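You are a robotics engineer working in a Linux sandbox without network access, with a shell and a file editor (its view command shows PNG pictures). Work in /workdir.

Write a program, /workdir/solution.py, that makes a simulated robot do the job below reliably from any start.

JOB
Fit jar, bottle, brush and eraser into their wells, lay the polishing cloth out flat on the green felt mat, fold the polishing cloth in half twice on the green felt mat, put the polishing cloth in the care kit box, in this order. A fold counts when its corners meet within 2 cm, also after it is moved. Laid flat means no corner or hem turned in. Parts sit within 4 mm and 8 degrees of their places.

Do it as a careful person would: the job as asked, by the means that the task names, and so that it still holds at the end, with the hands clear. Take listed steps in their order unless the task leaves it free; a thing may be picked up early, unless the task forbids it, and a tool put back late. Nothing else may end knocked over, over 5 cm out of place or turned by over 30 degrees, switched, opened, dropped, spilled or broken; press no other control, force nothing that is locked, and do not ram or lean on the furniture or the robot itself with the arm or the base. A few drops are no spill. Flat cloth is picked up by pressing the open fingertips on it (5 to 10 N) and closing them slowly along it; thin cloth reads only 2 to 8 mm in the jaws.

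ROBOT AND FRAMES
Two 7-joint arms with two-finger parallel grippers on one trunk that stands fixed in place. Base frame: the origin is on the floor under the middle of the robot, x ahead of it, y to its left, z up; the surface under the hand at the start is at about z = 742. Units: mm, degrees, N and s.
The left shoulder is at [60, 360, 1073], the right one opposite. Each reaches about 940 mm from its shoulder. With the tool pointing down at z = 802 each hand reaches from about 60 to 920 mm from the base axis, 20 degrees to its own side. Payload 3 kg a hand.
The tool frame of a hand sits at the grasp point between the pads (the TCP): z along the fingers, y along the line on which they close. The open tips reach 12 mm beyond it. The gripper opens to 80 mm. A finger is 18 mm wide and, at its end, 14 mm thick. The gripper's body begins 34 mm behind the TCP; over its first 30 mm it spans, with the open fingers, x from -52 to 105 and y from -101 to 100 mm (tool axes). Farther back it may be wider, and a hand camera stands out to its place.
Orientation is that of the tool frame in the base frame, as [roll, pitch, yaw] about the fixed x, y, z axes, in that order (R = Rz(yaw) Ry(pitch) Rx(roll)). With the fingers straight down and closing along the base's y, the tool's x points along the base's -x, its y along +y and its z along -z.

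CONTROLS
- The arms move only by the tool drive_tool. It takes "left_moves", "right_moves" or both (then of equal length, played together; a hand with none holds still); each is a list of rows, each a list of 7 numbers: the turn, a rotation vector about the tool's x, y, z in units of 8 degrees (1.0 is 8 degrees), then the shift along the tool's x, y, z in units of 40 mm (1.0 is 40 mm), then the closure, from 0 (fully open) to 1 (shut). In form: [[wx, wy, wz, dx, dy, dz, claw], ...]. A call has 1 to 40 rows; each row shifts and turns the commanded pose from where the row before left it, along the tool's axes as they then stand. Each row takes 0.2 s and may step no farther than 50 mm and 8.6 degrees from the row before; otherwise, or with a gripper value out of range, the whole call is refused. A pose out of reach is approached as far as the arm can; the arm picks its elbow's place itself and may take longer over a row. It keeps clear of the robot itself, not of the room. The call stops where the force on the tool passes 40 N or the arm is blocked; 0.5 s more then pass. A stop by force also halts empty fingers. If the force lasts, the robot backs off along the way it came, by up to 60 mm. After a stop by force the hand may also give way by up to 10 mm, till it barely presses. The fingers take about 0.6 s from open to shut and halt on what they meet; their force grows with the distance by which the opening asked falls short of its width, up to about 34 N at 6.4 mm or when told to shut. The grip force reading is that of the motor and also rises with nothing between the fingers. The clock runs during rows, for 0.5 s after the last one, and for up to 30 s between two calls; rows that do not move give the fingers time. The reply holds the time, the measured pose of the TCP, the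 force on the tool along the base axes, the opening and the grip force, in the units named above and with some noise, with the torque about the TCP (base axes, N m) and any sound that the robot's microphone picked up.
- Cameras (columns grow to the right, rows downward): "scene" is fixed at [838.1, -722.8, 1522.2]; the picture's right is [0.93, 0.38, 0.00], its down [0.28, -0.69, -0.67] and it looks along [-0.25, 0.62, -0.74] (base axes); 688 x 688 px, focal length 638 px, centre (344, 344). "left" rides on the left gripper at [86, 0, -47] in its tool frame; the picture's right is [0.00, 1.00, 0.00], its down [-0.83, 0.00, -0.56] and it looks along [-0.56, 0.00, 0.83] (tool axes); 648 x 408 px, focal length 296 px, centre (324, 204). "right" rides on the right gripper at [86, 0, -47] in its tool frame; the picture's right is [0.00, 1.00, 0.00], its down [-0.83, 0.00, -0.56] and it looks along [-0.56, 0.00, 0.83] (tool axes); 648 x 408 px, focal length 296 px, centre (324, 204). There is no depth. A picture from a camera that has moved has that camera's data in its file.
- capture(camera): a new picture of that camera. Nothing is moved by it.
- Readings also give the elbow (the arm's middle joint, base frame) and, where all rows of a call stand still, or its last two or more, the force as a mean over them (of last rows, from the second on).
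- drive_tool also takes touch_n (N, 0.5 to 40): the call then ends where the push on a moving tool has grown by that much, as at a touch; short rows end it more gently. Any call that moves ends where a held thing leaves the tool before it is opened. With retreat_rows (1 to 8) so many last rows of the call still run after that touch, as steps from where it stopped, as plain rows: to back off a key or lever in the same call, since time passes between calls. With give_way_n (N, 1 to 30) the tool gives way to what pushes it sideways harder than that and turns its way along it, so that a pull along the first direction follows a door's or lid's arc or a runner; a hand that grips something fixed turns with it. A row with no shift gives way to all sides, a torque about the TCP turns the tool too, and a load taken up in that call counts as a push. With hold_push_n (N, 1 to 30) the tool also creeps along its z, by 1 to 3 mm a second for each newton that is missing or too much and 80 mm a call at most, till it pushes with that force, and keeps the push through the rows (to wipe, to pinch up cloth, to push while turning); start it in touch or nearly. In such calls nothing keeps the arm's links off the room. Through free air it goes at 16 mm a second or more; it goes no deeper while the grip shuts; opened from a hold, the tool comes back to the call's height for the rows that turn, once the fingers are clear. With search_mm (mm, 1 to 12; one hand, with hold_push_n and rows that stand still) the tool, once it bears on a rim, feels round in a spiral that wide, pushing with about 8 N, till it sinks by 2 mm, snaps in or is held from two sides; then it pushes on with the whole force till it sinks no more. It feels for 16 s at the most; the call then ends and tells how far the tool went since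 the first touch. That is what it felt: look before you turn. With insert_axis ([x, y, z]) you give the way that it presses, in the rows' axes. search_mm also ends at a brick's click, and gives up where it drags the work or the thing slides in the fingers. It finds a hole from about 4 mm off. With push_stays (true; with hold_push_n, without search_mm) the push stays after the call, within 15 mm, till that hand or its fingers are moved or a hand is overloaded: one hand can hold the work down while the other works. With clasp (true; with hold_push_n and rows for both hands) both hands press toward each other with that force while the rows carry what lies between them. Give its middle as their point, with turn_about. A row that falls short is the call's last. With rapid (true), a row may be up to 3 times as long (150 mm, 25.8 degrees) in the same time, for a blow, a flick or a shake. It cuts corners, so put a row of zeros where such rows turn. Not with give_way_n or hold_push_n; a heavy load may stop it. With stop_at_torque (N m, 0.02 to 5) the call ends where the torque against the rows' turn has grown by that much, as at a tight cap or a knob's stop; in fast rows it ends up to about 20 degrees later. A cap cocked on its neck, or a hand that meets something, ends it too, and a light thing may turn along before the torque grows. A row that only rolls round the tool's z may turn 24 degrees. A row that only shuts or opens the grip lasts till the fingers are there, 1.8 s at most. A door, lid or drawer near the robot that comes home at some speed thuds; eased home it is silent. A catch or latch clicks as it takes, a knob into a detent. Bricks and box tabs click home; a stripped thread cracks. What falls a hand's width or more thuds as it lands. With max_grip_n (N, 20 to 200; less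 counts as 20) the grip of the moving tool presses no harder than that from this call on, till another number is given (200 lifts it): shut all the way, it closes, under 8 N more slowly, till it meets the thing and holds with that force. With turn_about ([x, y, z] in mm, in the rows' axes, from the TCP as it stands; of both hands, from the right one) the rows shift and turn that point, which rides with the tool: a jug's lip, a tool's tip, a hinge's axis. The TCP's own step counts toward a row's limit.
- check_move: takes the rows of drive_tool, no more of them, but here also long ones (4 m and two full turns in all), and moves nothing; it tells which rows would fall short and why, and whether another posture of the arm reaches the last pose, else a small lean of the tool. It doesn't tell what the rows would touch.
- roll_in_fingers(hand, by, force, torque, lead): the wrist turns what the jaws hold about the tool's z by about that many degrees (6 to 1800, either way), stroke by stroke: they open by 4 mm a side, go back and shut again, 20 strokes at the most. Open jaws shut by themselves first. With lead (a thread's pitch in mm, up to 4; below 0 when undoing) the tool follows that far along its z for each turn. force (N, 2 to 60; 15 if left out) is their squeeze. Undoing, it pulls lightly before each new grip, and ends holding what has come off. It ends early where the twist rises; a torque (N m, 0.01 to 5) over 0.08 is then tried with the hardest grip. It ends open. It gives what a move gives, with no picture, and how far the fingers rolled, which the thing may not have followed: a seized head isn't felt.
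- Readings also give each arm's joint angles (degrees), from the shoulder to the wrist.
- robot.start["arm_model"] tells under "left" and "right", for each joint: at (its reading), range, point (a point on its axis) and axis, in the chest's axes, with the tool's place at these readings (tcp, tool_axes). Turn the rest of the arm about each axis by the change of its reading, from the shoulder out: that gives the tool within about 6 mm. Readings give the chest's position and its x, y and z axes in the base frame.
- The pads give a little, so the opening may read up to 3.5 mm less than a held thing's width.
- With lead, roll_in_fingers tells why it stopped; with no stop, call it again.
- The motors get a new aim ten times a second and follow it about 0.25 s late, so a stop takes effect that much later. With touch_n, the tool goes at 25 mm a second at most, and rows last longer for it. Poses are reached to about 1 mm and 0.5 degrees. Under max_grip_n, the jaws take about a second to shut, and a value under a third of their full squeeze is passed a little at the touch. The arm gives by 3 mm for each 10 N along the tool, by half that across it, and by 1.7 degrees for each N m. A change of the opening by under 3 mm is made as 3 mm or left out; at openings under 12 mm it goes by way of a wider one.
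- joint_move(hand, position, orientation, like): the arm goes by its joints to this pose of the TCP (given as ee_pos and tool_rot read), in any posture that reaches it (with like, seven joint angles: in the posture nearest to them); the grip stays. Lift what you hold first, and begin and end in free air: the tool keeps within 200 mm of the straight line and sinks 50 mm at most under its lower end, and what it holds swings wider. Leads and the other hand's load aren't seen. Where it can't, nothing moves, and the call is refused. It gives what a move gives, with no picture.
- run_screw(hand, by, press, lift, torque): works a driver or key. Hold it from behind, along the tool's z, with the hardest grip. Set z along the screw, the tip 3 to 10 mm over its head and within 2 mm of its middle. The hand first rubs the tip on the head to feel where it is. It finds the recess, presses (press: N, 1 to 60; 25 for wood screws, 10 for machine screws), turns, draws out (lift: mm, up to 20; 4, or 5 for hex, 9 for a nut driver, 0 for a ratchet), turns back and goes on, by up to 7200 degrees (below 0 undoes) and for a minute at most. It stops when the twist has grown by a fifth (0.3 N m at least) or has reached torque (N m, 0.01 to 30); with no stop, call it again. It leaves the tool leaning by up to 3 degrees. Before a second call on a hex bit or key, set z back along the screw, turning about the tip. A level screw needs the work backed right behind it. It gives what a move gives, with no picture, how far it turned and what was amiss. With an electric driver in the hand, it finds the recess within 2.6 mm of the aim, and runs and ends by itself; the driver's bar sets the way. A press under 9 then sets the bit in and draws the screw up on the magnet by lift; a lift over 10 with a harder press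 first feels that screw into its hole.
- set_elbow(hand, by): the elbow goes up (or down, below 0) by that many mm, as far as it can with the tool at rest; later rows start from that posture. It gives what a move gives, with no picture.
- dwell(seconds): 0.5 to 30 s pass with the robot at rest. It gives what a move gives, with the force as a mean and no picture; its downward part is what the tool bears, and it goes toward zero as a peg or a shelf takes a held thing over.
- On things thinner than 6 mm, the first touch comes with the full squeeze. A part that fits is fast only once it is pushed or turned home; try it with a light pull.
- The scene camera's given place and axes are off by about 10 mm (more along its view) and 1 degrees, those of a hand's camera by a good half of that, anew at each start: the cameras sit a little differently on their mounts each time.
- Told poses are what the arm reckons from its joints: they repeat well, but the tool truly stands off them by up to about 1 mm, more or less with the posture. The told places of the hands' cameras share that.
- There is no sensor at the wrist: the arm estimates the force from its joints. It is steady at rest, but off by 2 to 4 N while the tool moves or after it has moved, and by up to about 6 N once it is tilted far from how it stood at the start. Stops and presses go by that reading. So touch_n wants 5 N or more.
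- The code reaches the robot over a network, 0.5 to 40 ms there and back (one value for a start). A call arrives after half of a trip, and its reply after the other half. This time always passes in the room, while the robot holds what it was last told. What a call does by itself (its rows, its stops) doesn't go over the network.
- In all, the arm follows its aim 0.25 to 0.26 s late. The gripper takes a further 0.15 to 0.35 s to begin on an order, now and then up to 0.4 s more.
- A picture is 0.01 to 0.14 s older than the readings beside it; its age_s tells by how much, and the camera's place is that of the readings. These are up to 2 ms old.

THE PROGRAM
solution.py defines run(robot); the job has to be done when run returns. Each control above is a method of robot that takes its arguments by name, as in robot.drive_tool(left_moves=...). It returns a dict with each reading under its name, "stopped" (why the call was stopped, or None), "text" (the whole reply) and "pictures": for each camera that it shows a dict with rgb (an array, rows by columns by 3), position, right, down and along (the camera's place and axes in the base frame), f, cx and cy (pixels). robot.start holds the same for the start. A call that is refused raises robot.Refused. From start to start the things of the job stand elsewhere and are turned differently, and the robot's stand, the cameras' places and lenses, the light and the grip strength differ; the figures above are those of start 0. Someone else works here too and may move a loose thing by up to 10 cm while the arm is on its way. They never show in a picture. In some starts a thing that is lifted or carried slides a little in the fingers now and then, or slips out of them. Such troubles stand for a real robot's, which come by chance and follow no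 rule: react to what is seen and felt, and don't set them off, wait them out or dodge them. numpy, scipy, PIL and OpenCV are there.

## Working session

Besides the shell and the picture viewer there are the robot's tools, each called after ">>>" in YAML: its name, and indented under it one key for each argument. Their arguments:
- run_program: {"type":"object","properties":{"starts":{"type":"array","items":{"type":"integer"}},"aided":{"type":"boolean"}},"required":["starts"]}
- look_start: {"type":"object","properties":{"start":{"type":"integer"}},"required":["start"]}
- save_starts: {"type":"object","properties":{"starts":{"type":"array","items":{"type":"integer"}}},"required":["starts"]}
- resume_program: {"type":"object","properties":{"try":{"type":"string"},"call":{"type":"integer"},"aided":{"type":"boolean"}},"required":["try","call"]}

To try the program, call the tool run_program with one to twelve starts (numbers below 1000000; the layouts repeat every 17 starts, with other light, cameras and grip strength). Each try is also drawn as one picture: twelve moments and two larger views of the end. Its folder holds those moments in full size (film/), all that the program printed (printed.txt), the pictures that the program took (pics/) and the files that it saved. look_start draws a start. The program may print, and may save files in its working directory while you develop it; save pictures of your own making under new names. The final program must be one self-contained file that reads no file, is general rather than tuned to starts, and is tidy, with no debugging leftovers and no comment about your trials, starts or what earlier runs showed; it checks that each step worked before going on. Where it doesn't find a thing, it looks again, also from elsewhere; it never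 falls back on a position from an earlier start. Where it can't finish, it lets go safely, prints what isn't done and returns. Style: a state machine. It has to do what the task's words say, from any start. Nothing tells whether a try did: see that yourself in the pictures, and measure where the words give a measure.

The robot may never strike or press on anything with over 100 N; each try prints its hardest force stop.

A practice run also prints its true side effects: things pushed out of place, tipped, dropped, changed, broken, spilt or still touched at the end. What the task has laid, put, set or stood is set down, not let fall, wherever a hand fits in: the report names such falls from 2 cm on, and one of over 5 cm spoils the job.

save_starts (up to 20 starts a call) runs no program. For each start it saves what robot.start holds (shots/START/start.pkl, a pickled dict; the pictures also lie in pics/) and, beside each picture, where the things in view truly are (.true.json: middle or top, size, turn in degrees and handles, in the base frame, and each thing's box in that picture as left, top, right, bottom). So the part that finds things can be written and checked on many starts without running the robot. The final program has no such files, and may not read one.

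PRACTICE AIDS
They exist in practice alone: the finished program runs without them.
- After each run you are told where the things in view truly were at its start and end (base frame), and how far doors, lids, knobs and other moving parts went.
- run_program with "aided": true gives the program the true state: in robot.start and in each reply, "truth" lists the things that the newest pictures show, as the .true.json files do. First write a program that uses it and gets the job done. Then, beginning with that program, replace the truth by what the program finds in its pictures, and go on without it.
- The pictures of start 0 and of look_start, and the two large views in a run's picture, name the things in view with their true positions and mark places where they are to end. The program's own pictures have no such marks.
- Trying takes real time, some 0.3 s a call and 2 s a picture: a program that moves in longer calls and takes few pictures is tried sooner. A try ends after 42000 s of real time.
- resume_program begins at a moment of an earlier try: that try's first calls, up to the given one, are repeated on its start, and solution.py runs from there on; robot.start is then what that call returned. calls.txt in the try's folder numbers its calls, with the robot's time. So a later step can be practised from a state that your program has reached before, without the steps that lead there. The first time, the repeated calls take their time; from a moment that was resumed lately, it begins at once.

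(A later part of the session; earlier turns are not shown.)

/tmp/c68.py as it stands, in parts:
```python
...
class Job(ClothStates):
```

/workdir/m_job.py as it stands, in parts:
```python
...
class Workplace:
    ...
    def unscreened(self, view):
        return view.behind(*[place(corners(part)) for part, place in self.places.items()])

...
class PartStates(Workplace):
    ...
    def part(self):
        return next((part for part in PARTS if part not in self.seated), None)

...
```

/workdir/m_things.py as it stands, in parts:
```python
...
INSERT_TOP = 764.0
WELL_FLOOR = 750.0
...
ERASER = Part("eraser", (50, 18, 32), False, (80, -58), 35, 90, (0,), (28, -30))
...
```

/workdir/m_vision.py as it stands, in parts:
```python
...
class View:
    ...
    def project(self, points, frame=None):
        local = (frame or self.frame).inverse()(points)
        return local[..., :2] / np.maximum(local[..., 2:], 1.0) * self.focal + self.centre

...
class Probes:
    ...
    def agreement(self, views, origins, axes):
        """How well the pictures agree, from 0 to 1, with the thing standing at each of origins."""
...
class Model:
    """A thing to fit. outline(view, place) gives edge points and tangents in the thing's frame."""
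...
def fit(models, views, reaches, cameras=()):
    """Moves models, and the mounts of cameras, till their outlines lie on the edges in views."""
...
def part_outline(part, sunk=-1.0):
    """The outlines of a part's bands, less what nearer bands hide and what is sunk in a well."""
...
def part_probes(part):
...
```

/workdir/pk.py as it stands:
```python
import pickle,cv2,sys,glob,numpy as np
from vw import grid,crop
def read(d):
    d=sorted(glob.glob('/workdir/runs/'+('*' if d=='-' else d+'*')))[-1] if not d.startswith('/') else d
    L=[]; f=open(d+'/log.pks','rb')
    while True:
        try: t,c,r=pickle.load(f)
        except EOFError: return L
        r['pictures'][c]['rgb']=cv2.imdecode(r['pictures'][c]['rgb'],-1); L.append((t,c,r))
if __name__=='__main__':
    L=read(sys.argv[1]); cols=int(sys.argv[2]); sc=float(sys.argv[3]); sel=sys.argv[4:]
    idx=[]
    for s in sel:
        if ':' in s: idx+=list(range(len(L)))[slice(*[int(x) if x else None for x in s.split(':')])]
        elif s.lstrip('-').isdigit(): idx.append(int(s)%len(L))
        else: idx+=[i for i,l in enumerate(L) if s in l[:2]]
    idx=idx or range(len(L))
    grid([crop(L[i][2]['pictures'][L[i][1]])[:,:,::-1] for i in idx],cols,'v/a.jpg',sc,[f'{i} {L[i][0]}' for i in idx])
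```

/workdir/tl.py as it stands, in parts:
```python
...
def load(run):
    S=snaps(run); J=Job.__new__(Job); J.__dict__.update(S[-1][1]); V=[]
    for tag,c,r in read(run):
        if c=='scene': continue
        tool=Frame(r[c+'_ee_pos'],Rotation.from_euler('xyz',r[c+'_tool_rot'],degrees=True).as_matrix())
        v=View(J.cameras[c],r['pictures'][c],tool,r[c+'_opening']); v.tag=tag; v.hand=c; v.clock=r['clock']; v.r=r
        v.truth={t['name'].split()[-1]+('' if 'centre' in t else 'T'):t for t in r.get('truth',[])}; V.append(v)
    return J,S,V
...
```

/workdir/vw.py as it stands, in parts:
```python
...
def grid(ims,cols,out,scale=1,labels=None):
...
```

```bash
cd /workdir && cat m_cloth.py m_main.py devjob.py x3.py build.py
```

```text
# ---------------------------------------------------------------------------
# The cloth
# ---------------------------------------------------------------------------

HALF = CLOTH_SIDE / 2
SLIDE_N = 6
CLOTH_GRIP_N = 20
PINCH_GAP = 57
INSET, DEPTH, ASIDE, PIN_N, CARRY_Z = 15, 34, 0, 4, 812
GATHERED_GAP = 22
MM_PER_N = 0.55
AHEAD, LEFT, BACK, RIGHT = 0.0, 90.0, 180.0, -90.0
SIDE = {"left": 1, "right": -1}
PRESSING_HAND = np.vstack([HAND_BODY, finger_points(FULL_OPENING)])


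@dataclass(frozen=True)
class Fold:
    """Both hands pinch the line to fold, lift it till the halves hang together, and lay them down toward the robot.

    Each row of lifting and laying holds the way toward the robot, the height and the lean of the fingers.
    """
    pitch: float
    gap: float
    force: float
    thinnest: float
    lifting: tuple
    laying: tuple


FIRST_FOLD = Fold(0, 57, 8, 1.2, ((0, 800, 0), (0, 830, 0), (-50, 900, 0)),
                  ((-20, 880, 0), (40, 830, 0), (100, 785, 0), (130, 763, 0)))
SECOND_FOLD = Fold(20, 57, 25, 2.6, ((0, 800, 0), (0, 860, 0), (-45, 898, 4), (-95, 906, 10)),
                   ((-85, 885, 12), (-25, 875, 20), (35, 850, 30), (85, 820, 36), (135, 792, 38)))


def touching(pose):
    """The pose at the height where the fingertips just meet flat cloth."""
    return at_height(pose, MAT_Z + TIP_LENGTH + 2.5 + pose[4] / 10)


class ClothWork(PartStates):
    """Looking at the cloth, sliding it and pinching it."""

    cloth = None

    @property
    def home(self):
        """Where the cloth's middle should be for folding."""
        return vec(self.mat.origin[0] - MAT_SIZE[0] / 2 + HALF + 17, max(0.0, self.box_side + 195))

    @property
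    def box_side(self):
        return self.box.origin[1] + BOX_SIZE[1] / 2

    def see_cloth(self, level=MAT_Z + 2):
        """Looks from above, from one place after another, till the cloth's whole rim has been seen."""
        target = self.cloth.centre if self.cloth else self.mat((0, 270, 0))[:2]
        views = []
        for turn, elsewhere in ((0, (0, 0)), (40, (0, 300)), (-40, (-60, -300)), (0, (-250, 0)), (70, (0, 0))):
            views.append(self.unscreened(self.look_at(target - (40, 0), 1030, turn)))
            cloth = Silhouette(views, self.mat.origin, level)
            if cloth.whole:
                self.cloth = cloth
                return cloth
            target = (cloth.centre + cloth.cut.mean(axis=0)) / 2 if cloth.found else self.mat((*elsewhere, 0))[:2]
        raise GiveUp("the cloth was not found")

    def cloth_stayed(self, hand, slack):
        return self.cloth.stayed(self.unscreened(self.look(hand)), slack)

    def bear_down(self, poses, force):
        """Presses open fingertips on the cloth, by as much as the arms give under that force. Returns the aims."""
        self.arms.move({hand: [raised(touching(pose), 3)] for hand, pose in poses.items()}, step=15, rest=0)
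        pressed = {hand: raised(touching(pose), -MM_PER_N * force) for hand, pose in poses.items()}
        self.arms.move({hand: [pose] for hand, pose in pressed.items()}, step=3)
        return pressed

    def plan_slide(self, start, end):
        """The hand and poses that get farthest along a slide; start and end are x, y and the hand's yaw."""
        fence = Obstacle(self.mat @ Frame.upright(0, MAT_SIZE[1] / 2 + 115, 0, 0), (500, 100), 0, TRAVEL_Z)
        obstacles, choices = self.obstacles() + [fence], []
        for hand, flip, pitch in product(HANDS, (-180, 0, 180), (0, 10, 18)):
            poses = [touching(vec(x, y, 0, yaw + flip, pitch, 0)) for x, y, yaw in np.linspace(start, end, 21)]
            margins = [min(reach_margin(hand, pose), 3 * clearance(Frame.of_tool(pose)(PRESSING_HAND), obstacles) - 15)
                       for pose in poses]
            count = next((k for k, margin in enumerate(margins) if margin < 0), len(poses))
            if count > 1:
                twist = abs(poses[count // 2][3] - bearing(poses[count // 2][:2] - SHOULDERS[hand][:2]))
                merit = count - pitch / 20 + min(40, *margins[:count]) / 40 - twist / 400
                choices.append((merit, hand, poses[0], poses[count - 1]))
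        return max(choices, key=lambda choice: choice[0])[1:] if choices else None

    def slide_cloth(self, start, end):
        """Presses the open fingertips on the cloth and slides it over the mat, if it still lies where it did."""
        plan, arms = self.plan_slide(start, end), self.arms
        if plan is None:
            return
        hand, first, last = plan
        self.bring(hand, at_height(first, TRAVEL_Z))
        if not self.cloth_stayed(hand, 20):
            return
        arms.go(hand, raised(first, 45), rest=0)
        height = self.bear_down({hand: first}, SLIDE_N)[hand][2]
        arms.go(hand, at_height(last, height), step=25, turn=5, rest=0)
        arms.go(hand, raised(arms.aim[hand], 50), step=30, rest=0)
        self.cloth.centre = self.cloth.centre + (last - first)[:2] * 0.8

    def work_fingers(self, poses_at, goal):
        """Takes pressed fingers slowly to an opening; poses_at(opening) gives the hands' poses on the way."""
        arms, hands = self.arms, list(poses_at(goal))
        for _ in range(8):
            now = max((arms.opening(hand) for hand in hands), key=lambda opening: abs(opening - goal))
            if abs(now - goal) < 3:
                break
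            gaps = np.linspace(now, goal, 1 + round(abs(now - goal) / 5))[1:]
            paths = {hand: [poses_at(gap)[hand] for gap in gaps] for hand in hands}
            if arms.play(paths, dict.fromkeys(hands, gaps), max_grip_n=200):
                gaps = {hand: arms.opening(hand) for hand in hands}
                arms.move({hand: [poses_at(gaps[hand])[hand]] for hand in hands}, gaps=gaps)

    def pinch(self, poses, force):
        """Gathers a ridge under the pressed fingertips, then takes the pressure off and shuts them on it."""
        pressed = self.bear_down(poses, force)
        self.work_fingers(lambda gap: pressed, GATHERED_GAP)
        for _ in range(3):
            if not self.arms.move({hand: [raised(touching(pose), 2)] for hand, pose in poses.items()}, step=4):
                break
        self.shut_on_cloth(poses)

    def unpinch(self, poses, force, gap=PINCH_GAP):
        """Lets a pinched ridge go and spreads it flat again."""
        self.arms.set_gap(dict.fromkeys(poses, GATHERED_GAP))
        pressed = self.bear_down(poses, force)
        self.work_fingers(lambda _: pressed, gap)

    def shut_on_cloth(self, hands):
        for _ in range(4):
            stopped = self.arms.set_gap(dict.fromkeys(hands, 0), max_grip_n=CLOTH_GRIP_N)
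            if not stopped and all(self.arms.opening(hand) < 10 for hand in hands):
                break

    def fold(self, fold, left, right):
        """Folds the cloth along the line through two points. Returns whether the hands held it to the end."""
        arms, yaw = self.arms, bearing(left - right) - 90
        poses = {hand: vec(*point, MAT_Z + 45, yaw - 90 * SIDE[hand], fold.pitch, -SIDE[hand] * fold.force / 32)
                 for hand, point in zip(HANDS, (left, right))}
        apart = {hand: at_height(pose, TRAVEL_Z) - vec(*heading(pose[3]) * 50, 0, 0, 0, 0) for hand, pose in poses.items()}

        def follow(rows, **options):
            routes = {hand: [vec(*(pose[:2] - heading(yaw) * way), z, *pose[3:5], SIDE[hand] * lean)
                             for way, z, lean in rows] for hand, pose in poses.items()}
            arms.move(routes, **options)

        def holding():
            return fold.thinnest < arms.opening("left") < 10 and 1.2 < arms.opening("right") < 10

        arms.travel(apart, dict.fromkeys(HANDS, fold.gap))
        if not all(self.cloth_stayed(hand, 8) for hand in HANDS):
            return False
        arms.move({hand: [pose] for hand, pose in poses.items()}, step=30)
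        self.pinch(poses, fold.force)
        held = holding()
        self.look("left"), self.look("right")
        if held:
            follow(fold.lifting, step=22, rest=2)
            self.look("left"), self.look("right")
            follow(fold.laying, step=15, rest=0)
            arms.set_gap(dict.fromkeys(HANDS, 24))
            self.cloth.centre = self.cloth.centre - heading(yaw) * 70
        else:
            self.unpinch(poses, fold.force, fold.gap)
        away = vec(*heading(yaw) * -0.8 * fold.laying[-1][2] * held, 35, 0, 0, 0)
        arms.move({hand: [arms.aim[hand] + away] for hand in HANDS}, step=15, rest=0)
        arms.move({hand: [pose] for hand, pose in apart.items()}, rest=0)
        return held


class ClothStates(ClothWork):
    """The states that smooth the cloth, fold it and put it away. Each returns the next state."""

    strokes = 0

    def study_cloth(self):
        cloth = self.see_cloth()
        if not cloth.spread:
            return self.smooth_cloth
        if not cloth.flat:
            return self.free_corner
        if np.all(np.abs(cloth.centre - self.home) < (15, 30)) and abs(cloth.yaw) < 8:
            return self.fold_once
        return self.centre_cloth

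    def smooth_cloth(self):
        """Draws the cloth along the mat by its leading edge; what trails behind unrolls on the felt."""
        cloth = self.cloth
        ends = {RIGHT: self.box_side + 75, LEFT: self.mat.origin[1] + 365}
        way = RIGHT if cloth.centre[1] > sum(ends.values()) / 2 else LEFT
        bunched = cloth.share < 0.5
        aside = -40 if bunched and way == RIGHT else (0, 0, 70, 70, -70, -70)[self.strokes % 6]
        point, facing = cloth.edge(way + cloth.yaw, aside)
        point = point - heading(facing) * 18
        self.slide_cloth(vec(*point, facing), vec(point[0] + self.home[0] - cloth.centre[0], ends[way], way))
        self.strokes += 1
        return self.study_cloth

    def free_corner(self):
        """Lifts the cloth beside a corner that is turned in, so that it falls free, and lays it down trailing."""
        _, corner, outward = self.cloth.worst_corner()
        spot = corner - 43 * heading(outward - 45) - 35 * heading(outward + 45)
        plan = self.plan_slide(vec(*spot, outward + 45), vec(*spot + 30 * heading(outward), outward + 45))
        if plan is None:
            return self.smooth_cloth
        hand, first, last = plan
        self.bring(hand, at_height(first, TRAVEL_Z), PINCH_GAP)
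        if self.cloth_stayed(hand, 8):
            self.arms.go(hand, raised(first, 45), rest=0)
            self.pinch({hand: first}, FIRST_FOLD.force)
            self.arms.go(hand, raised(first, 30), raised(last, 75), step=15, rest=2)
            self.look(hand)
            self.arms.go(hand, raised(last, 50), raised(first, 15), raised(first, 2), step=10, rest=0)
            self.unpinch({hand: first}, FIRST_FOLD.force)
            self.arms.go(hand, raised(first, 50), step=30, rest=0)
        return self.study_cloth

    def centre_cloth(self):
        """Draws the flat cloth to where it is folded, by the edge that leads on the way there."""
        cloth = self.cloth
        way = 90 * round(bearing(self.home - cloth.centre) / 90)
        reach = 70 if way == AHEAD else HALF - 25
        self.slide_cloth(vec(*cloth.centre + heading(way + cloth.yaw) * reach, way + cloth.yaw),
                         vec(*self.home + heading(way) * reach, way))
        return self.study_cloth

    def fold_once(self):
        near_left, near_right, far_right, far_left = self.cloth.corners(self.cloth.yaw)
        left, right = (near_left + far_left) / 2, (near_right + far_right) / 2
        inward = 35 * unit(right - left)
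        self.fold(FIRST_FOLD, left + inward, right - inward)
        return self.turn_strip if self.see_cloth().folded(1) else self.study_cloth

    def turn_strip(self):
        """Turns the once folded cloth a quarter, so that its open side faces left."""
        self.slide_cloth(vec(*self.cloth.centre, self.cloth.yaw), vec(*self.home, 90))
        return self.fold_twice

    def fold_twice(self):
        cloth = self.see_cloth()
        near, _, _, far = cloth.corners(cloth.yaw)
        inward = heading(bearing(far - near) - 90)
        if not self.fold(SECOND_FOLD, (near + far) / 2 + INSET * inward, (near + far) / 2 + (INSET + 97) * inward):
            return self.fold_twice
        if not self.see_cloth().folded(2):
            raise GiveUp("the second fold is not neat")
        return self.turn_packet

    def turn_packet(self):
        """Turns the folded cloth a quarter, so that its last fold faces the box."""
        tray = self.box((*TRAY_CENTRE, 0))
        self.slide_cloth(vec(*self.cloth.centre, self.cloth.yaw), vec(tray[0], self.box_side + 130, 90))
        return self.stow_cloth

    def stow_cloth(self):
        cloth, arms = self.see_cloth(), self.arms
        point, facing = cloth.edge(RIGHT + cloth.yaw, -ASIDE)
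        tray = self.box((*TRAY_CENTRE, 0))

        def at(way, z, lean=4):
            return vec(*(point + heading(facing) * way), z, facing + 90, 0, lean)

        first = at(4 - DEPTH / 2, TRAVEL_Z)
        self.bring("right", first, DEPTH + 8)
        self.look("right")
        arms.go("right", at_height(first, 800), rest=0)
        height = self.bear_down({"right": first}, PIN_N)["right"][2]
        self.work_fingers(lambda gap: {"right": at(gap / 2 - DEPTH, height)}, 18)
        arms.go("right", at(6 - DEPTH, 760), step=4)
        self.shut_on_cloth(["right"])
        self.look("right")

        def over_tray(way, z):
            return vec(*self.box((TRAY_CENTRE[0] - ASIDE - 5, DEPTH - 32 - way, 0))[:2], z, self.box.yaw, 0, 30)

        arms.go("right", at(10 - DEPTH, 785), at(30 - DEPTH, CARRY_Z, 20), over_tray(-65, CARRY_Z), step=15)
        self.look("right")
        arms.go("right", over_tray(13, CARRY_Z), over_tray(45, 805), over_tray(60, 790), step=15)
        self.look("right")
        arms.set_gap({"right": 24})
        arms.go("right", over_tray(80, 825), step=15)
        self.cloth.centre = tray[:2]
        return self.check_all

    def check_all(self):
        self.see_cloth(TRAY_FLOOR + 3)
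        return None
class Job(ClothStates):
    """Runs the states one after another, each a limited number of times."""

    VISITS = 14

    def run(self, state):
        visits = Counter()
        try:
            while state:
                visits[state.__name__, self.part] += 1
                if visits[state.__name__, self.part] > self.VISITS and state != self.choose_part:
                    raise GiveUp(f"{state.__name__} does not succeed")
                state = state()
        except (GiveUp, self.robot.Refused) as reason:
            print("Stopped:", reason)
        self.arms.travel(PARK, dict.fromkeys(HANDS, FULL_OPENING))


def run(robot):
    job = Job(robot)
    job.run(job.survey)
import pickle,time,glob,os,traceback,io
np.set_printoptions(precision=1,suppress=True,linewidth=200)
class Spy:
    def __init__(s,robot):
        s.r=robot; s.start=robot.start; s.Refused=robot.Refused; s.log=[]; s.n=0; s.truth=robot.start.get('truth'); s.last=robot.start; s.tag=''
        s.f=open('trace.txt','w'); s.pic=open('log.pks','wb'); s.k=0; s.known={}
    def say(s,*a): print(*a,file=s.f,flush=True)
    def __getattr__(s,name):
        def f(**k):
            t=time.time(); r=getattr(s.r,name)(**k); s.n+=1
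            if 'clock' in r:
                s.last=r
                hs=[h for h in HANDS if h+'_moves' in k or k.get('hand')==h]
                line='#%d t=%.1f real %.0f n=%d %s %s'%(s.n,r['clock'],time.time()-t,len(k.get('left_moves') or k.get('right_moves') or []),{a:b for a,b in k.items() if 'moves' not in a} or '',r['stopped'] or '')
                for h in hs: line+=' | %s %s %s F%s o%.1f g%.0f'%(h[0],r[h+'_ee_pos'],r[h+'_tool_rot'],r[h+'_force'],r[h+'_opening'],r[h+'_grip_force'])
                extra=[l for l in r['text'].split('\n') if not l.startswith(('left','right','clock','chest','stopped')) or ' hand' in l[:12]]
                s.say(line,*extra)
            if name=='capture':
                d={**s.last,**r}; c=k['camera']; p=dict(d['pictures'][c]); p['rgb']=cv2.imencode('.png',p['rgb'],[cv2.IMWRITE_PNG_COMPRESSION,1])[1]; d['pictures']={c:p}
                pickle.dump((s.tag,c,d),s.pic); s.pic.flush(); s.say('#%d pic %d %s %s'%(s.n,s.k,c,s.tag)); s.k+=1
                for t in r.get('truth',[]):
                    n=t['name']; v=np.array(t.get('own_corners') or t.get('centre') or t.get('top')).round().astype(int).tolist()
                    v=(v,t.get('turn'),t.get('lies_open'),t.get('top_z'))
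                    if s.known.get(n)!=v:
                        s.known[n]=v; s.say('     truth',n,*[x for x in v if x is not None])
            return r
        return f
class Pick(pickle.Pickler):
    def persistent_id(s,o):
        if isinstance(o,Spy): return 'spy'
        if isinstance(o,Part): return 'part:'+o.name
        if isinstance(o,type) and o.__name__ in globals() and globals()[o.__name__] is o: return 'class:'+o.__name__
def unpick(f,spy):
    u=pickle.Unpickler(f)
    u.persistent_load=lambda i: spy if i=='spy' else next(p for p in PARTS if p.name==i[5:]) if i[:5]=='part:' else globals()[i[6:]]
    return u.load()
QUIET=('choose_part','let_go','carry_part','study_cloth','take_part','survey','insert_part','turn_strip','turn_packet')
def note(*a): SPY.say('   >',*a)
def spread(C): return [round(float(np.linalg.norm(np.subtract(C[i],C[j])))) for i,j in((0,1),(1,2),(2,3),(3,0),(0,2),(1,3))]
_see=ClothStates.see_cloth
def see_noted(self,*a,**k):
    c=_see(self,*a,**k); K=c.corners(c.yaw); t=SPY.known.get('polishing cloth')
    note('cloth share %.3f yaw %.1f'%(c.share,c.yaw),c.centre.round(),K.astype(int).tolist(),spread(K),'TRUE',t and (spread(t[0]),t[2:]))
    return c
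ClothStates.see_cloth=see_noted
def run(robot):
    global SPY
    SPY=spy=Spy(robot); job=Job(spy); name='survey'
    if RESUME:
        best=None
        for f in glob.glob('/workdir/runs/%s*/snap_*.pkl'%RESUME[0]):
            if abs(float(f.split('snap_')[1].split('_')[0])-robot.start['clock'])<0.06 and (best is None or f>best): 
                d=unpick(open(f,'rb'),spy)
                if np.allclose(d[1]['arms'].reading['right_ee_pos']+d[1]['arms'].reading['left_ee_pos'],robot.start['right_ee_pos']+robot.start['left_ee_pos'],atol=1): best=f; name,state=d
        job.__dict__.update(state); name=RESUME[1] if len(RESUME)>1 else name
    k=[0]
    def wrapped(n,fn):
        def w():
            spy.tag=n; k[0]+=1
            with open('snap_%.1f_%03d_%s.pkl'%(job.arms.reading['clock'],k[0],n),'wb') as f: Pick(f).dump((n,{a:b for a,b in job.__dict__.items() if type(b).__name__!="function"}))
            spy.say('== %s %s (after call %d)'%(n,job.part.name if job.part else '',spy.n)); n in QUIET or print(n,end=' ')
            if n in STOP.split(','): return None
            t=time.process_time(); nxt=fn(); spy.say('   cpu %.1f'%(time.process_time()-t)); return nxt
        w.__name__=n; return w
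    import inspect,re
    src=open('/workdir/solution.py').read()
    for n in set(re.findall(r'self\.(\w+)(?= if | else |$|,|\))',src,re.M))|{name}:
        fn=getattr(type(job),n,None)
        if inspect.isfunction(fn) and len(inspect.signature(fn).parameters)==1 and 'def %s(self)'%n in src: setattr(job,n,wrapped(n,getattr(job,n)))
    job.survey_=getattr(job,name)
    try: job.run(job.survey_)
    except Exception: traceback.print_exc(); spy.say(traceback.format_exc())

N=int(os.getcwd().split('start')[-1])%12
INSET=(15,17)[(N//3)%2]
LIFT=((0,800,0),(0,860,0),(-45,898,4),(-95,906,10))
LAY=(((-85,885,12),(-25,875,20),(35,850,30),(85,820,36),(135,792,38)),
     ((-85,885,12),(-25,872,18),(35,840,20),(85,805,20),(140,770,20)),
     ((-85,885,12),(-25,877,24),(35,855,38),(85,832,47),(135,811,50)))[N%3]
SECOND_FOLD=Fold(20,57,25,2.6,LIFT,LAY)
print('VARIANT',INSET,'lay',N%3,'iron first' if N<6 else 'tap first')
def iron(self):
    cloth=self.cloth; point,facing=cloth.edge(BACK+cloth.yaw); yaw=wrap(facing-180)
    at=lambda way,z: vec(*(point+heading(facing)*way),z,yaw,0,0)
    self.bring('right',at(-65,TRAVEL_Z))
    self.arms.go('right',at(-65,800),rest=0)
    self.arms.go('right',at(-65,772),at(-30,765),at(5,763),at(5,800),step=12,rest=0)
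    SPY.tag='ironed'; SPY.say('== ironed (after call 0)'); self.see_cloth()
def tap(self):
    cloth=self.cloth; point,facing=cloth.edge(AHEAD+cloth.yaw,15,100); yaw=facing
    at=lambda way,z: vec(*(point+heading(facing)*(way+9)),z,yaw,0,0)
    self.bring('right',at(14,TRAVEL_Z))
    self.arms.go('right',at(14,775),rest=0)
    self.arms.go('right',at(14,755),step=8)
    self.arms.go('right',at(-9,755),step=5)
    self.look('right')
    self.arms.go('right',at(5,755),at(5,800),step=12,rest=0)
    SPY.tag='tapped'; SPY.say('== tapped (after call 0)'); self.see_cloth()
_tp=Job.turn_packet
def turn_packet(self):
    for f in ((iron,tap) if N<6 else (tap,iron)): f(self)
    SPY.tag='turn_packet'; SPY.say('== turn_packet (after call 0)')
    return _tp(self)
Job.turn_packet=turn_packet
_ft=Job.fold_twice
def fold_twice(self):
    nxt=_ft(self)
    return None if nxt.__name__=='fold_twice' else nxt
Job.fold_twice=fold_twice
"""python3 build.py [dev [resume_run_dir [state]]]"""
import sys,os
names=[n for n in('head','motion','things','plan','vision','fabric','job','cloth','main') if os.path.exists(f'/workdir/m_{n}.py')]
parts=[open(f'/workdir/m_{n}.py').read().strip('\n') for n in names]
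src='\n\n\n'.join(parts)+'\n'
if len(sys.argv)>1:
    src+='\n\nRESUME=%r\nSTOP=%r\n'%(sys.argv[2:],os.environ.get('STOP',''))+open('/workdir/devjob.py').read()+''.join(open(f).read() for f in os.environ.get('EXTRA','').split())
open('/workdir/solution.py','w').write(src)
compile(src,'solution.py','exec'); print(len(src.split('\n')),'lines')
```

```bash
cd /workdir && for f in sq.py s2.py sm.py lp.py mp.py mz.py tl.py t13.py t14.py ed.py; do echo "### $f"; cat $f; done; ls runs | tail -30
```

```text
### sq.py
# compact: last resting corner offsets per state
import sys,glob,re,numpy as np
def spread(C): return max(round(float(np.linalg.norm(np.subtract(C[i],C[j])))) for i in range(4) for j in range(4))
for d in sorted(glob.glob('/workdir/runs/'+sys.argv[1]+'*')):
    v=[l for l in open(d+'/printed.txt').read().split('\n') if 'VARIANT' in l or 'Stopped' in l]
    print(d.split('/')[-1],*[x[x.find('Stopped'):] if 'Stopped' in x else x for x in v]); st=''; cur=None; grip=''
    for l in open(d+'/trace.txt'):
        if l.startswith('=='): st=l.split()[1]
        m=re.match(r'\s+truth polishing cloth (\[\[.*\]\])(.*)',l)
        if m: cur=np.array(eval(m[1])),m[2]
        if "'max_grip_n': 20}" in l: grip=re.findall(r' o([\d.]+) g',l)
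        if '> cloth share' in l and cur and spread(cur[0])<120:
            C=cur[0]; print('   %-11s MAX %2d'%(st,spread(C)),' '.join('%d,%d'%tuple(p) for p in (C-C.mean(0)).round()[:,:2]),'z',cur[1].split()[-1][:3],*grip); grip=''
### s2.py
# fold-2 pinch position relative to true strip corners
import sys,glob,re,numpy as np
for pat in sys.argv[1:]:
  for d in sorted(glob.glob('/workdir/runs/'+pat+'*')):
    L=open(d+'/trace.txt').read().split('\n'); st=''; C=None; done=False; row=None; res=''
    for l in L:
        if l.startswith('=='):
            st=l.split()[1]
            if row: break
        m=re.match(r'\s+truth polishing cloth (\[\[.*\]\])(.*)',l)
        if m:
            cur=np.array(eval(m[1]),float)
            if row is None: C=cur
            else: last=cur
        if st=='fold_twice' and row is None and "'max_grip_n': 200}" in l:
            P=[np.array(eval(x)) for x in re.findall(r'\| [lr] (\[.*?\])',prev)]; F=[eval(x) for x in re.findall(r'F(\[.*?\])',prev)]
            u=(C[1]+C[2]-C[0]-C[3])[:2]; u/=np.linalg.norm(u); v=np.array([u[1],-u[0]])
            lo=P[0][:2]-(C[0]+C[1])[:2]/2; hi=P[0][:2]-(C[2]+C[3])[:2]/2
            row='inset bot %4.1f top %4.1f along bot %4.1f top %4.1f F %2.0f %2.0f yaw %3.0f'%(lo@v,hi@v,lo@u,hi@u,F[0][2],F[1][2],np.degrees(np.arctan2(u[1],u[0]))); last=C
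        if st=='fold_twice' and "'max_grip_n': 20}" in l: res=' '.join(re.findall(r' o([\d.]+) g',l))
        if l.startswith('#'): prev=l
    if row:
        s=max(np.linalg.norm(a-b) for a in last for b in last)
        print(d.split('/')[-1][:3],d[-2:],row,'|',res,'| %.0f'%s, ' '.join('%d,%d'%tuple(p) for p in (last-last.mean(0)).round()[:,:2]) if s<100 else '')
### sm.py
import sys,glob,re,numpy as np
def spread(C): return [round(float(np.linalg.norm(np.subtract(C[i],C[j])))) for i,j in((0,1),(1,2),(2,3),(3,0),(0,2),(1,3))]
first=sys.argv[2].split(',') if len(sys.argv)>2 else ['fold_once','turn_strip','fold_twice','turn_packet','stow_cloth','check_all']
for d in sorted(glob.glob('/workdir/runs/'+sys.argv[1]+'*')):
    print(d.split('/')[-1]); st=''
    for l in open(d+'/trace.txt'):
        if l.startswith('=='): st=l.split()[1]; call=l.split()[-1][:-1]
        if st not in first: continue
        m=re.match(r'\s+truth polishing cloth (\[\[.*\]\])(.*)',l)
        if m:
            C=np.array(eval(m[1])); s=spread(C)
            if max(s)<100: print('  %-11s %4s'%(st,call),C.mean(0).round()[:2],(C-C.mean(0)).round().astype(int)[:,:2].tolist(),'MAX',max(s),m[2])
            else: print('  %-11s %4s'%(st,call),C[:,:2].tolist(),s[:4],m[2])
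        if "'max_grip_n': 20}" in l: print('      grip',re.findall(r' o([\d.]+) g(\d+)',l),'STOP' if 'stopped' in l else '')
### lp.py
import sys,glob,re
for d in sorted(glob.glob('/workdir/runs/'+sys.argv[1]+'*')):
    print(d.split('/')[-1],' '.join('%s%s:%s'%(m[0],m[1][0],m[2]) for m in re.findall(r'pic (\d+) (\w+) (\w*)',open(d+'/trace.txt').read()) if re.search(sys.argv[2],m[2])))
### mp.py
# python3 mp.py cols scale run:idx,idx run:idx ...
import sys
from pk import read
from vw import grid,crop
ims=[];lab=[]
for a in sys.argv[3:]:
    r,ix=a.split(':'); L=read(r)
    for i in map(int,ix.split(',')): ims.append(crop(L[i][2]['pictures'][L[i][1]])[:,:,::-1]); lab.append(f'{r} {i} {L[i][0]}')
grid(ims,int(sys.argv[1]),'v/a.jpg',float(sys.argv[2]),lab)
### mz.py
# python3 mz.py cols scale x0 y0 x1 y1 run:idx,idx ...
import sys
from pk import read
from vw import grid
x0,y0,x1,y1=map(int,sys.argv[3:7]); ims=[];lab=[]
for a in sys.argv[7:]:
    r,ix=a.split(':'); L=read(r)
    for i in map(int,ix.split(',')): ims.append(L[i][2]['pictures'][L[i][1]]['rgb'][y0:y1,x0:x1,::-1]); lab.append(f'{r} {i}{L[i][1][0]}')
grid(ims,int(sys.argv[1]),'v/a.jpg',float(sys.argv[2]),lab)
### tl.py
import pickle,time,sys,glob,os
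from pk import read
from vw import grid
exec('\n\n'.join(open(f'/workdir/m_{n}.py').read() for n in('head','motion','things','plan','vision','fabric','job','cloth','main') if os.path.exists(f'/workdir/m_{n}.py')))
exec(open('/workdir/devjob.py').read().split('def note')[0])
def note(*a): print('   >',*a)
def snaps(run):
    d=sorted(glob.glob('/workdir/runs/'+run+'*'))[-1] if run[0]!='/' else run
    return [unpick(open(f,'rb'),None) for f in sorted(glob.glob(d+'/snap_*'),key=lambda f:int(f.split('snap_')[1].split('_')[1]))]
def load(run):
    S=snaps(run); J=Job.__new__(Job); J.__dict__.update(S[-1][1]); V=[]
    for tag,c,r in read(run):
        if c=='scene': continue
        tool=Frame(r[c+'_ee_pos'],Rotation.from_euler('xyz',r[c+'_tool_rot'],degrees=True).as_matrix())
        v=View(J.cameras[c],r['pictures'][c],tool,r[c+'_opening']); v.tag=tag; v.hand=c; v.clock=r['clock']; v.r=r
        v.truth={t['name'].split()[-1]+('' if 'centre' in t else 'T'):t for t in r.get('truth',[])}; V.append(v)
    return J,S,V
def draw(v,models,scale=1):
    im=np.clip(v.colours*200,0,255).astype(np.uint8)[:,:,::-1].copy(); im[~v.clear]//=2
    im=cv2.resize(im,None,fx=scale,fy=scale,interpolation=cv2.INTER_CUBIC)
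    for m in models:
        for u in (v.project(m.place(m.outline(v,m.place)[0]))+.5)*scale-.5:
            if abs(u).max()<5000: cv2.circle(im,tuple(u.round().astype(int)),1,(0,0,255),-1)
    return im
### t13.py
from tl import *
import sys
np.set_printoptions(precision=1,suppress=True,linewidth=200)
import glob
out=[]
for d in sorted(sum((glob.glob('/workdir/runs/%s*'%p) for p in sys.argv[1:]),[])):
    r=d.split('/')[-1]
    try: J,S,V=load(r)
    except Exception as e: print(r,e); continue
    for n,st in S:
        if n!='insert_part': continue
        K=Job.__new__(Job); K.__dict__.update(st); t=K.arms.reading['clock']; h=K.hold
        v=next(v for v in V if v.tag=='insert_part' and v.clock>=t-0.01); f=[u for u in V if u.tag=='take_part' and u.clock<t][-1]
        def mid(v):
            T=v.truth.get(h.part.name); return v.tool.inverse()(T['centre']) if T else np.full(3,np.nan)
        for u in (v,f): u.truth=u.truth; u.r=None
        out.append((r,h,f,v,mid(v)-mid(f)))
        for u in (v,f): u.__dict__.pop('colours',None)
with open('/tmp/held.pkl','wb') as fh: Pick(fh).dump(out)
print(len(out), out[0][3].truth['jar'])
### t14.py
from tl import *
np.set_printoptions(precision=1,suppress=True,linewidth=200)
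D=unpick(open('/tmp/held.pkl','rb'),None)
K=Job.__new__(Job)
for i,(r,h,f,v,true) in enumerate(D):
    K.hold=h
    g=K.slid_grip(v); rel=h.grip@g.inverse(); slide=h.grip.axes.T@(rel(h.part.middle)-h.part.middle); rot=np.degrees(Rotation.from_matrix(rel.axes).magnitude())
    dt=v.truth[h.part.name]['tilt'] if h.part.name in v.truth else -1
    if np.linalg.norm(true)>1.8 or np.linalg.norm(slide)>1.5 or rot>1.5: print(i,r,h.part.name,h.misses,'true',true,'tilt',dt,'est',slide,'rot %.1f'%rot, 'first %.1f'%np.degrees(Rotation.from_matrix((h.grip@h.first_look).axes).magnitude()))
    for u in (v,f): u.__dict__.pop('colours',None)
### ed.py
def sub(f,a,b,cnt=1):
    s=open(f).read(); assert a in s,(f,a); open(f,'w').write(s.replace(a,b,cnt))
def between(f,a,b,new):
    s=open(f).read(); i=s.index(a); j=s.index(b,i) if b else len(s); open(f,'w').write(s[:i]+new+s[j:])
069_start57
069_start58
069_start59
069_start60
070_start61
070_start62
070_start63
070_start64
070_start65
070_start66
070_start67
070_start68
070_start69
070_start70
070_start71
070_start72
071_start65
072_start65
073_start73
073_start74
073_start75
073_start76
073_start77
073_start78
073_start79
073_start80
073_start81
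073_start82
073_start83
073_start84
```

```bash
cd /workdir && ls -la /tmp/held.pkl && time python3 t14.py | grep -E "eraser|brush"
```

```text
-rw-r--r-- 1 agent agent 328318312 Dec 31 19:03 /tmp/held.pkl
2 068_start37 brush 0 true [-0.  -0.2  1.8] tilt 3 est [-0.3  0.1  1.9] rot 2.0 first 0.6
3 068_start37 eraser 0 true [-0.2  0.1  0.1] tilt 0 est [ 1.6  0.  -2.1] rot 6.1 first 12.3
4 068_start37 eraser 1 true [ 0.6  0.3 -0.2] tilt 6 est [ 1.6  0.4 -2.8] rot 9.2 first 12.3
15 068_start39 brush 2 true [ 0.2  0.7 -0.3] tilt 5 est [-0.6  0.  -0.4] rot 1.7 first 0.9
16 068_start39 brush 3 true [-0.3  0.7  0.3] tilt 6 est [-0.8  0.1 -0.4] rot 1.7 first 0.9
18 068_start39 eraser 0 true [-0.6 -0.5  0.3] tilt 0 est [ 0.4 -0.5  0.3] rot 4.3 first 4.7
26 068_start41 eraser 0 true [-0.3 -0.1 -0.7] tilt 1 est [ 1.7 -0.2 -0.6] rot 4.3 first 15.4
35 068_start43 eraser 0 true [-0.2  0.5  0.1] tilt 0 est [ 1.4  0.9 -0.7] rot 0.9 first 13.4
38 068_start44 eraser 0 true [-1.2 -0.7 -0.5] tilt 1 est [-1.6  0.2  0.4] rot 0.0 first 6.2
41 068_start45 brush 0 true [ 0.1 -1.2  1.4] tilt 3 est [ 0.7 -0.1  1.9] rot 2.0 first 1.8
42 068_start45 eraser 0 true [-0.3  0.6 -0.2] tilt 0 est [-1.6 -0.2  0.9] rot 0.5 first 8.1
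53 068_start47 brush 0 true [0.7 0.6 1. ] tilt 3 est [ 0.2 -1.   1.1] rot 2.2 first 0.3
60 069_start49 eraser 0 true [-0.  -0.8 -0.3] tilt 0 est [-1.8  0.5  2.6] rot 10.9 first 16.5
64 069_start50 eraser 0 true [ 0.2  0.2 -0.4] tilt 0 est [-1.6  0.1  3.4] rot 8.3 first 19.8
76 069_start53 eraser 0 true [-1.4  1.2 -0.1] tilt 0 est [-1.4 -0.4  0.2] rot 0.3 first 5.4
80 069_start54 brush 0 true [0.7 1.  1.7] tilt 4 est [0.6 0.2 1.3] rot 1.9 first 0.4
81 069_start54 eraser 0 true [-2.3 -0.6  2.5] tilt 1 est [-1.4 -0.2  3.3] rot 1.8 first 6.6
85 069_start56 brush 0 true [-0.1 -0.3  0.1] tilt 9 est [10.5  0.3  1.4] rot 5.6 first 1.4
86 069_start56 brush 1 true [-0.7 -0.7 -0.3] tilt 10 est [ 0.9 -0.6 -1.6] rot 1.0 first 1.4
87 069_start56 brush 2 true [-0.5 -0.1 -0.5] tilt 8 est [-0.3 -0.4 -1.3] rot 2.6 first 1.4
88 069_start56 brush 3 true [-0.7 -0.5 -0.1] tilt 8 est [ 0.1 -0.4 -2.5] rot 4.0 first 1.4
89 069_start56 brush 4 true [-0.7 -0.6 -0.4] tilt 8 est [ 0.7 -0.6 -1.7] rot 2.1 first 1.4
90 069_start56 brush 5 true [-0.8 -0.2  0.3] tilt 8 est [-0.1 -0.6 -1.6] rot 2.5 first 1.4
91 069_start56 brush 6 true [-0.6 -0.4 -0.2] tilt 7 est [ 7.1  0.3 -1.6] rot 6.0 first 1.4
92 069_start56 brush 7 true [-0.3 -0.2  0.1] tilt 8 est [ 0.3 -0.4 -2.3] rot 2.3 first 1.4
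93 069_start56 eraser 0 true [1.6 0.8 0.4] tilt 0 est [-3.3 -1.1  3.4] rot 0.8 first 6.6
94 069_start56 eraser 1 true [0.8 1.2 0.4] tilt 1 est [-1.1  0.   1.1] rot 8.2 first 6.6
95 069_start56 eraser 2 true [1.  0.6 0.2] tilt 8 est [-2.9 -1.3  3.5] rot 0.7 first 6.6
96 069_start56 eraser 3 true [1.2 0.9 0.2] tilt 1 est [-3.4 -2.   4.1] rot 7.8 first 6.6
97 069_start56 eraser 4 true [ 0.7  0.8 -0.1] tilt 9 est [-1.5 -0.4  1.8] rot 8.7 first 6.6
101 069_start57 eraser 0 true [-0.2 -0.2 -0.6] tilt 0 est [-1.9 -0.1  0.1] rot 0.5 first 10.2
105 069_start58 eraser 0 true [ 0.3  0.7 -0.3] tilt 0 est [ 0.1 -0.3 -1.7] rot 8.6 first 18.4
117 070_start61 eraser 0 true [-0.2 -0.1 -0.1] tilt 0 est [-1.5  0.6  0.8] rot 0.5 first 6.9
120 070_start62 brush 0 true [ 0.  -0.2  1.6] tilt 4 est [-0.2 -0.3  2. ] rot 1.8 first 0.3
121 070_start62 eraser 0 true [ 0.7  0.2 -0.3] tilt 0 est [-1.5  0.3  0.3] rot 0.6 first 7.6
124 070_start63 brush 0 true [-0.1  0.5 -0.1] tilt 1 est [ 1.1  0.8 -0.8] rot 0.0 first 0.2
132 070_start65 brush 0 true [0.6 0.7 0.1] tilt 0 est [ 1.4  0.6 -1.3] rot 0.6 first 0.5
133 070_start65 eraser 0 true [ 0.  -0.1 -0.1] tilt 0 est [-2.  -0.   1.7] rot 0.7 first 6.0
138 070_start66 eraser 0 true [ 0.7 -0.6 -0.3] tilt 1 est [-3.5  0.2  4.1] rot 9.9 first 10.5
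142 070_start67 eraser 0 true [ 0.3  0.1 -0.4] tilt 0 est [ 0.4 -0.2 -0. ] rot 2.1 first 16.8
147 070_start68 brush 0 true [0.7 0.3 1.8] tilt 4 est [-0.9  0.5  2.2] rot 2.1 first 0.2
152 070_start69 eraser 0 true [-1.1  0.5  1.9] tilt 1 est [-1.7 -0.1  2.7] rot 1.6 first 6.3
153 070_start69 eraser 1 true [-0.8  0.2  1.9] tilt 1 est [-1.4 -0.2  3. ] rot 2.0 first 6.3
154 070_start69 eraser 2 true [-1.4  1.1  1.9] tilt 1 est [-1.8  0.1  2.7] rot 1.8 first 6.3
155 070_start69 eraser 3 true [-1.4  0.6  2.1] tilt 1 est [-1.3 -0.   3.1] rot 2.1 first 6.3
160 070_start70 eraser 0 true [-1.1 -2.3 -0.3] tilt 1 est [-1.7  0.3 -0. ] rot 0.2 first 6.1
164 070_start71 eraser 0 true [ 0.3 -0.2  0.1] tilt 0 est [ 0.1 -0.7 -1.9] rot 9.5 first 16.7
171 073_start73 brush 0 true [-0.3  0.1  0.6] tilt 9 est [-1.4  0.   0.3] rot 1.9 first 1.1
172 073_start73 brush 1 true [-0.2 -0.2  0.7] tilt 8 est [-0.  -0.1 -1.2] rot 2.3 first 1.1
173 073_start73 brush 2 true [ 0.2  0.3 -0.2] tilt 7 est [-0.9  0.2 -0.8] rot 2.8 first 1.1
174 073_start73 brush 3 true [ 0.7  0.5 -0.1] tilt 6 est [-0.6 -0.1 -0.4] rot 2.5 first 1.1
175 073_start73 brush 4 true [ 0.   0.9 -0.4] tilt 6 est [ 0.3  0.3 -0.8] rot 1.6 first 1.1
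179 073_start74 brush 0 true [ 0.5 -0.1 -0.2] tilt 0 est [-1.3  0.7  0.2] rot 0.9 first 0.8
180 073_start74 eraser 0 true [ 0.4 -0.5  0.2] tilt 0 est [-2.  -0.   5.8] rot 8.5 first 0.5
184 073_start75 eraser 0 true [-0.3 -0.9  0.5] tilt 0 est [0.2 0.2 2.9] rot 0.9 first 16.5
188 073_start76 eraser 0 true [ 0.5 -0.5  0.8] tilt 0 est [ 1.1 -1.5 -2.4] rot 11.8 first 16.5
189 073_start76 eraser 1 true [ 0.4 -0.3 -0.1] tilt 11 est [ 1.3  1.5 -3.2] rot 14.2 first 16.5
193 073_start77 brush 0 true [ 1.4  1.1 -0.4] tilt 3 est [ 1.3  0.7 -0.6] rot 0.2 first 1.4
194 073_start77 eraser 0 true [ 0.3 -0.2  0.8] tilt 0 est [2.  1.1 0.2] rot 16.1 first 1.8
195 073_start77 eraser 1 true [-0.7 -0.3  0.5] tilt 16 est [-3.5 -2.7  3.6] rot 2.4 first 1.8
196 073_start77 eraser 2 true [-0.3 -0.2  1. ] tilt 0 est [ 5.6  1.3 -1.3] rot 15.4 first 1.8
198 073_start77 eraser 4 true [-0.7  0.3  0.5] tilt 0 est [-5.  -2.5  5.4] rot 1.2 first 1.8
202 073_start78 eraser 0 true [ 1.6 -0.1  0.3] tilt 0 est [-2.2  0.3  2.9] rot 10.1 first 20.5
209 073_start80 eraser 0 true [ 1.6 -0.9  1.3] tilt 0 est [-2.4  0.3  4.6] rot 14.3 first 18.1
213 073_start81 eraser 0 true [ 0.3 -0.8  0.2] tilt 0 est [ 1.1 -0.6  1.8] rot 2.4 first 0.2
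217 073_start82 eraser 0 true [ 0.7 -0.1 -0.4] tilt 0 est [ 1.9 -0.3 -0.3] rot 7.0 first 16.5
218 073_start82 eraser 1 true [0.5 1.  0.1] tilt 1 est [ 0.3  0.  -0.2] rot 3.0 first 16.5
222 073_start83 eraser 0 true [ 0.3  0.1 -0.7] tilt 0 est [0.4 0.4 0.6] rot 5.4 first 3.3
225 073_start84 eraser 0 true [-0.   1.4 -0.3] tilt 0 est [ 1.5  0.3 -0.3] rot 2.4 first 13.1
real	0m15.759s
user	0m15.715s
sys	0m0.236s
```

```bash
cd /workdir && cat > t15.py <<'E'
from tl import *
np.set_printoptions(precision=2,suppress=True,linewidth=200)
import collections
res=collections.defaultdict(list)
for d in sorted(sum((glob.glob('/workdir/runs/%s*'%p) for p in sys.argv[1:]),[])):
    r=d.split('/')[-1]
    try: J,S,V=load(r)
    except Exception as e: print(r,e); continue
    for n,st in S:
        if n!='let_go' or not st['hold'].into_well: continue
        K=Job.__new__(Job); K.__dict__.update(st); t=K.arms.reading['clock']; p=K.hold.part
        v=next((v for v in V if v.tag=='let_go' and v.clock>=t-0.01),None)
        if v is None: continue
        seat=p.seat(K.box); T=v.truth.get(p.name)
        ok=T is not None and np.linalg.norm(np.array(T['centre'])-seat(p.middle))<5
        u=K.unscreened(v)
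        a=part_probes(p).agreement([u],seat.origin[None],seat.axes)[0]
        model=Model(seat, part_outline(p, INSERT_TOP - WELL_FLOOR), (1, 1, 6, 0, 0, 0)); fit([model],[u],(5,2,1))
        res[p.name,ok].append((round(a,2),round(model.support,2),r[-2:]))
for k in sorted(res): print(k,len(res[k]),sorted(res[k])[:6] if k[1] else sorted(res[k])[::-1])
E
time python3 t15.py 068 069 070 073
```

```text
('bottle', np.False_) 4 [(np.float64(0.27), np.float64(0.38), '77'), (np.float64(0.22), np.float64(0.42), '48'), (np.float64(0.0), np.float64(0.0), '62'), (np.float64(0.0), np.float64(0.0), '55')]
('bottle', np.True_) 46 [(np.float64(0.31), np.float64(0.97), '81'), (np.float64(0.34), np.float64(0.95), '56'), (np.float64(0.37), np.float64(0.95), '73'), (np.float64(0.4), np.float64(0.95), '68'), (np.float64(0.41), np.float64(0.97), '38'), (np.float64(0.47), np.float64(0.99), '58')]
('brush', np.False_) 6 [(np.float64(0.0), np.float64(0.69), '80'), (np.float64(0.0), np.float64(0.15), '80'), (np.float64(0.0), np.float64(0.0), '71'), (np.float64(0.0), np.float64(0.0), '66'), (np.float64(0.0), np.float64(0.0), '62'), (np.float64(0.0), np.float64(0.0), '44')]
('brush', np.True_) 45 [(np.float64(0.82), np.float64(1.0), '82'), (np.float64(0.84), np.float64(0.97), '54'), (np.float64(0.84), np.float64(0.99), '77'), (np.float64(0.84), np.float64(1.0), '46'), (np.float64(0.85), np.float64(0.98), '72'), (np.float64(0.86), np.float64(0.98), '68')]
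('eraser', np.False_) 4 [(np.float64(0.76), np.float64(0.84), '69'), (np.float64(0.37), np.float64(0.5), '77'), (np.float64(0.0), np.float64(0.2), '54'), (np.float64(0.0), np.float64(0.0), '39')]
('eraser', np.True_) 45 [(np.float64(0.07), np.float64(0.55), '80'), (np.float64(0.12), np.float64(0.8), '78'), (np.float64(0.16), np.float64(0.85), '66'), (np.float64(0.17), np.float64(0.8), '50'), (np.float64(0.17), np.float64(0.8), '56'), (np.float64(0.18), np.float64(0.7), '49')]
('jar', np.False_) 5 [(np.float64(0.0), np.float64(0.41), '66'), (np.float64(0.0), np.float64(0.27), '79'), (np.float64(0.0), np.float64(0.0), '72'), (np.float64(0.0), np.float64(0.0), '70'), (np.float64(0.0), np.float64(0.0), '54')]
('jar', np.True_) 48 [(np.float64(0.91), np.float64(0.91), '65'), (np.float64(0.91), np.float64(0.92), '52'), (np.float64(0.92), np.float64(0.83), '60'), (np.float64(0.92), np.float64(0.89), '42'), (np.float64(0.92), np.float64(0.91), '57'), (np.float64(0.93), np.float64(0.82), '43')]
real	0m21.210s
user	0m20.448s
sys	0m0.809s
```

```bash
cd /workdir && cat > t16.py <<'E'
from tl import *
ims=[];lab=[]
for r in sys.argv[1:]:
    J,S,V=load(r)
    for n,st in S:
        if n!='let_go' or st['hold'].part.name!='eraser': continue
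        t=st['arms'].reading['clock']; v=next((v for v in V if v.tag=='let_go' and v.clock>=t-0.01),None)
        f=[u for u in V if u.tag=='take_part' and u.clock<t][-1]
        seat=ERASER.seat(st['box']); c=v.project(seat(ERASER.middle)).astype(int)
        print(r,v.truth.get('eraser'),seat(ERASER.middle).round(1), v.rgb[c[1],c[0]], v.camera.white.round())
        ims.append(v.rgb[max(0,c[1]-80):c[1]+80,c[0]-100:c[0]+100,::-1]); lab.append(r)
        ims.append(f.rgb[120:280,224:424,::-1]); lab.append(r+' held')
grid(ims,4,'v/a.jpg',1.6,lab)
E
python3 t16.py 073_start80 073_start78 070_start69 069_start50
```

```text
073_start80 {'name': 'suede eraser', 'centre': [734.0, -428.0, 766.0], 'size': [50.0, 18.0, 32.0], 'yaw': 90.0, 'tilt': 0, 'foot_top_z': [750.0, 782.0]} [ 735.9 -427.9  766. ] [128 104  46] [196. 197. 193.]
073_start78 {'name': 'suede eraser', 'centre': [734.0, -378.0, 766.0], 'size': [50.0, 18.0, 32.0], 'yaw': 90.0, 'tilt': 0, 'foot_top_z': [750.0, 782.0]} [ 735.5 -378.7  766. ] [99 78 31] [187. 184. 175.]
070_start69 {'name': 'suede eraser', 'centre': [731.0, -327.0, 773.0], 'size': [50.0, 18.0, 32.0], 'yaw': 90.0, 'tilt': 26, 'foot_top_z': [755.0, 791.0]} [ 735.7 -327.8  766. ] [91 69 25] [155. 154. 149.]
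070_start69 {'name': 'suede eraser', 'centre': [737.0, -328.0, 766.0], 'size': [50.0, 18.0, 32.0], 'yaw': -90.0, 'tilt': 0, 'foot_top_z': [750.0, 782.0]} [ 735.7 -327.8  766. ] [164 136  74] [155. 154. 149.]
070_start69 {'name': 'suede eraser', 'centre': [737.0, -328.0, 766.0], 'size': [50.0, 18.0, 32.0], 'yaw': -90.0, 'tilt': 0, 'foot_top_z': [750.0, 782.0]} [ 735.7 -327.8  766. ] [164 136  74] [155. 154. 149.]
069_start50 {'name': 'suede eraser', 'centre': [734.0, -428.0, 766.0], 'size': [50.0, 18.0, 32.0], 'yaw': -90.0, 'tilt': 0, 'foot_top_z': [750.0, 782.0]} [ 735.  -427.2  766. ] [111  88  34] [191. 186. 174.]
```

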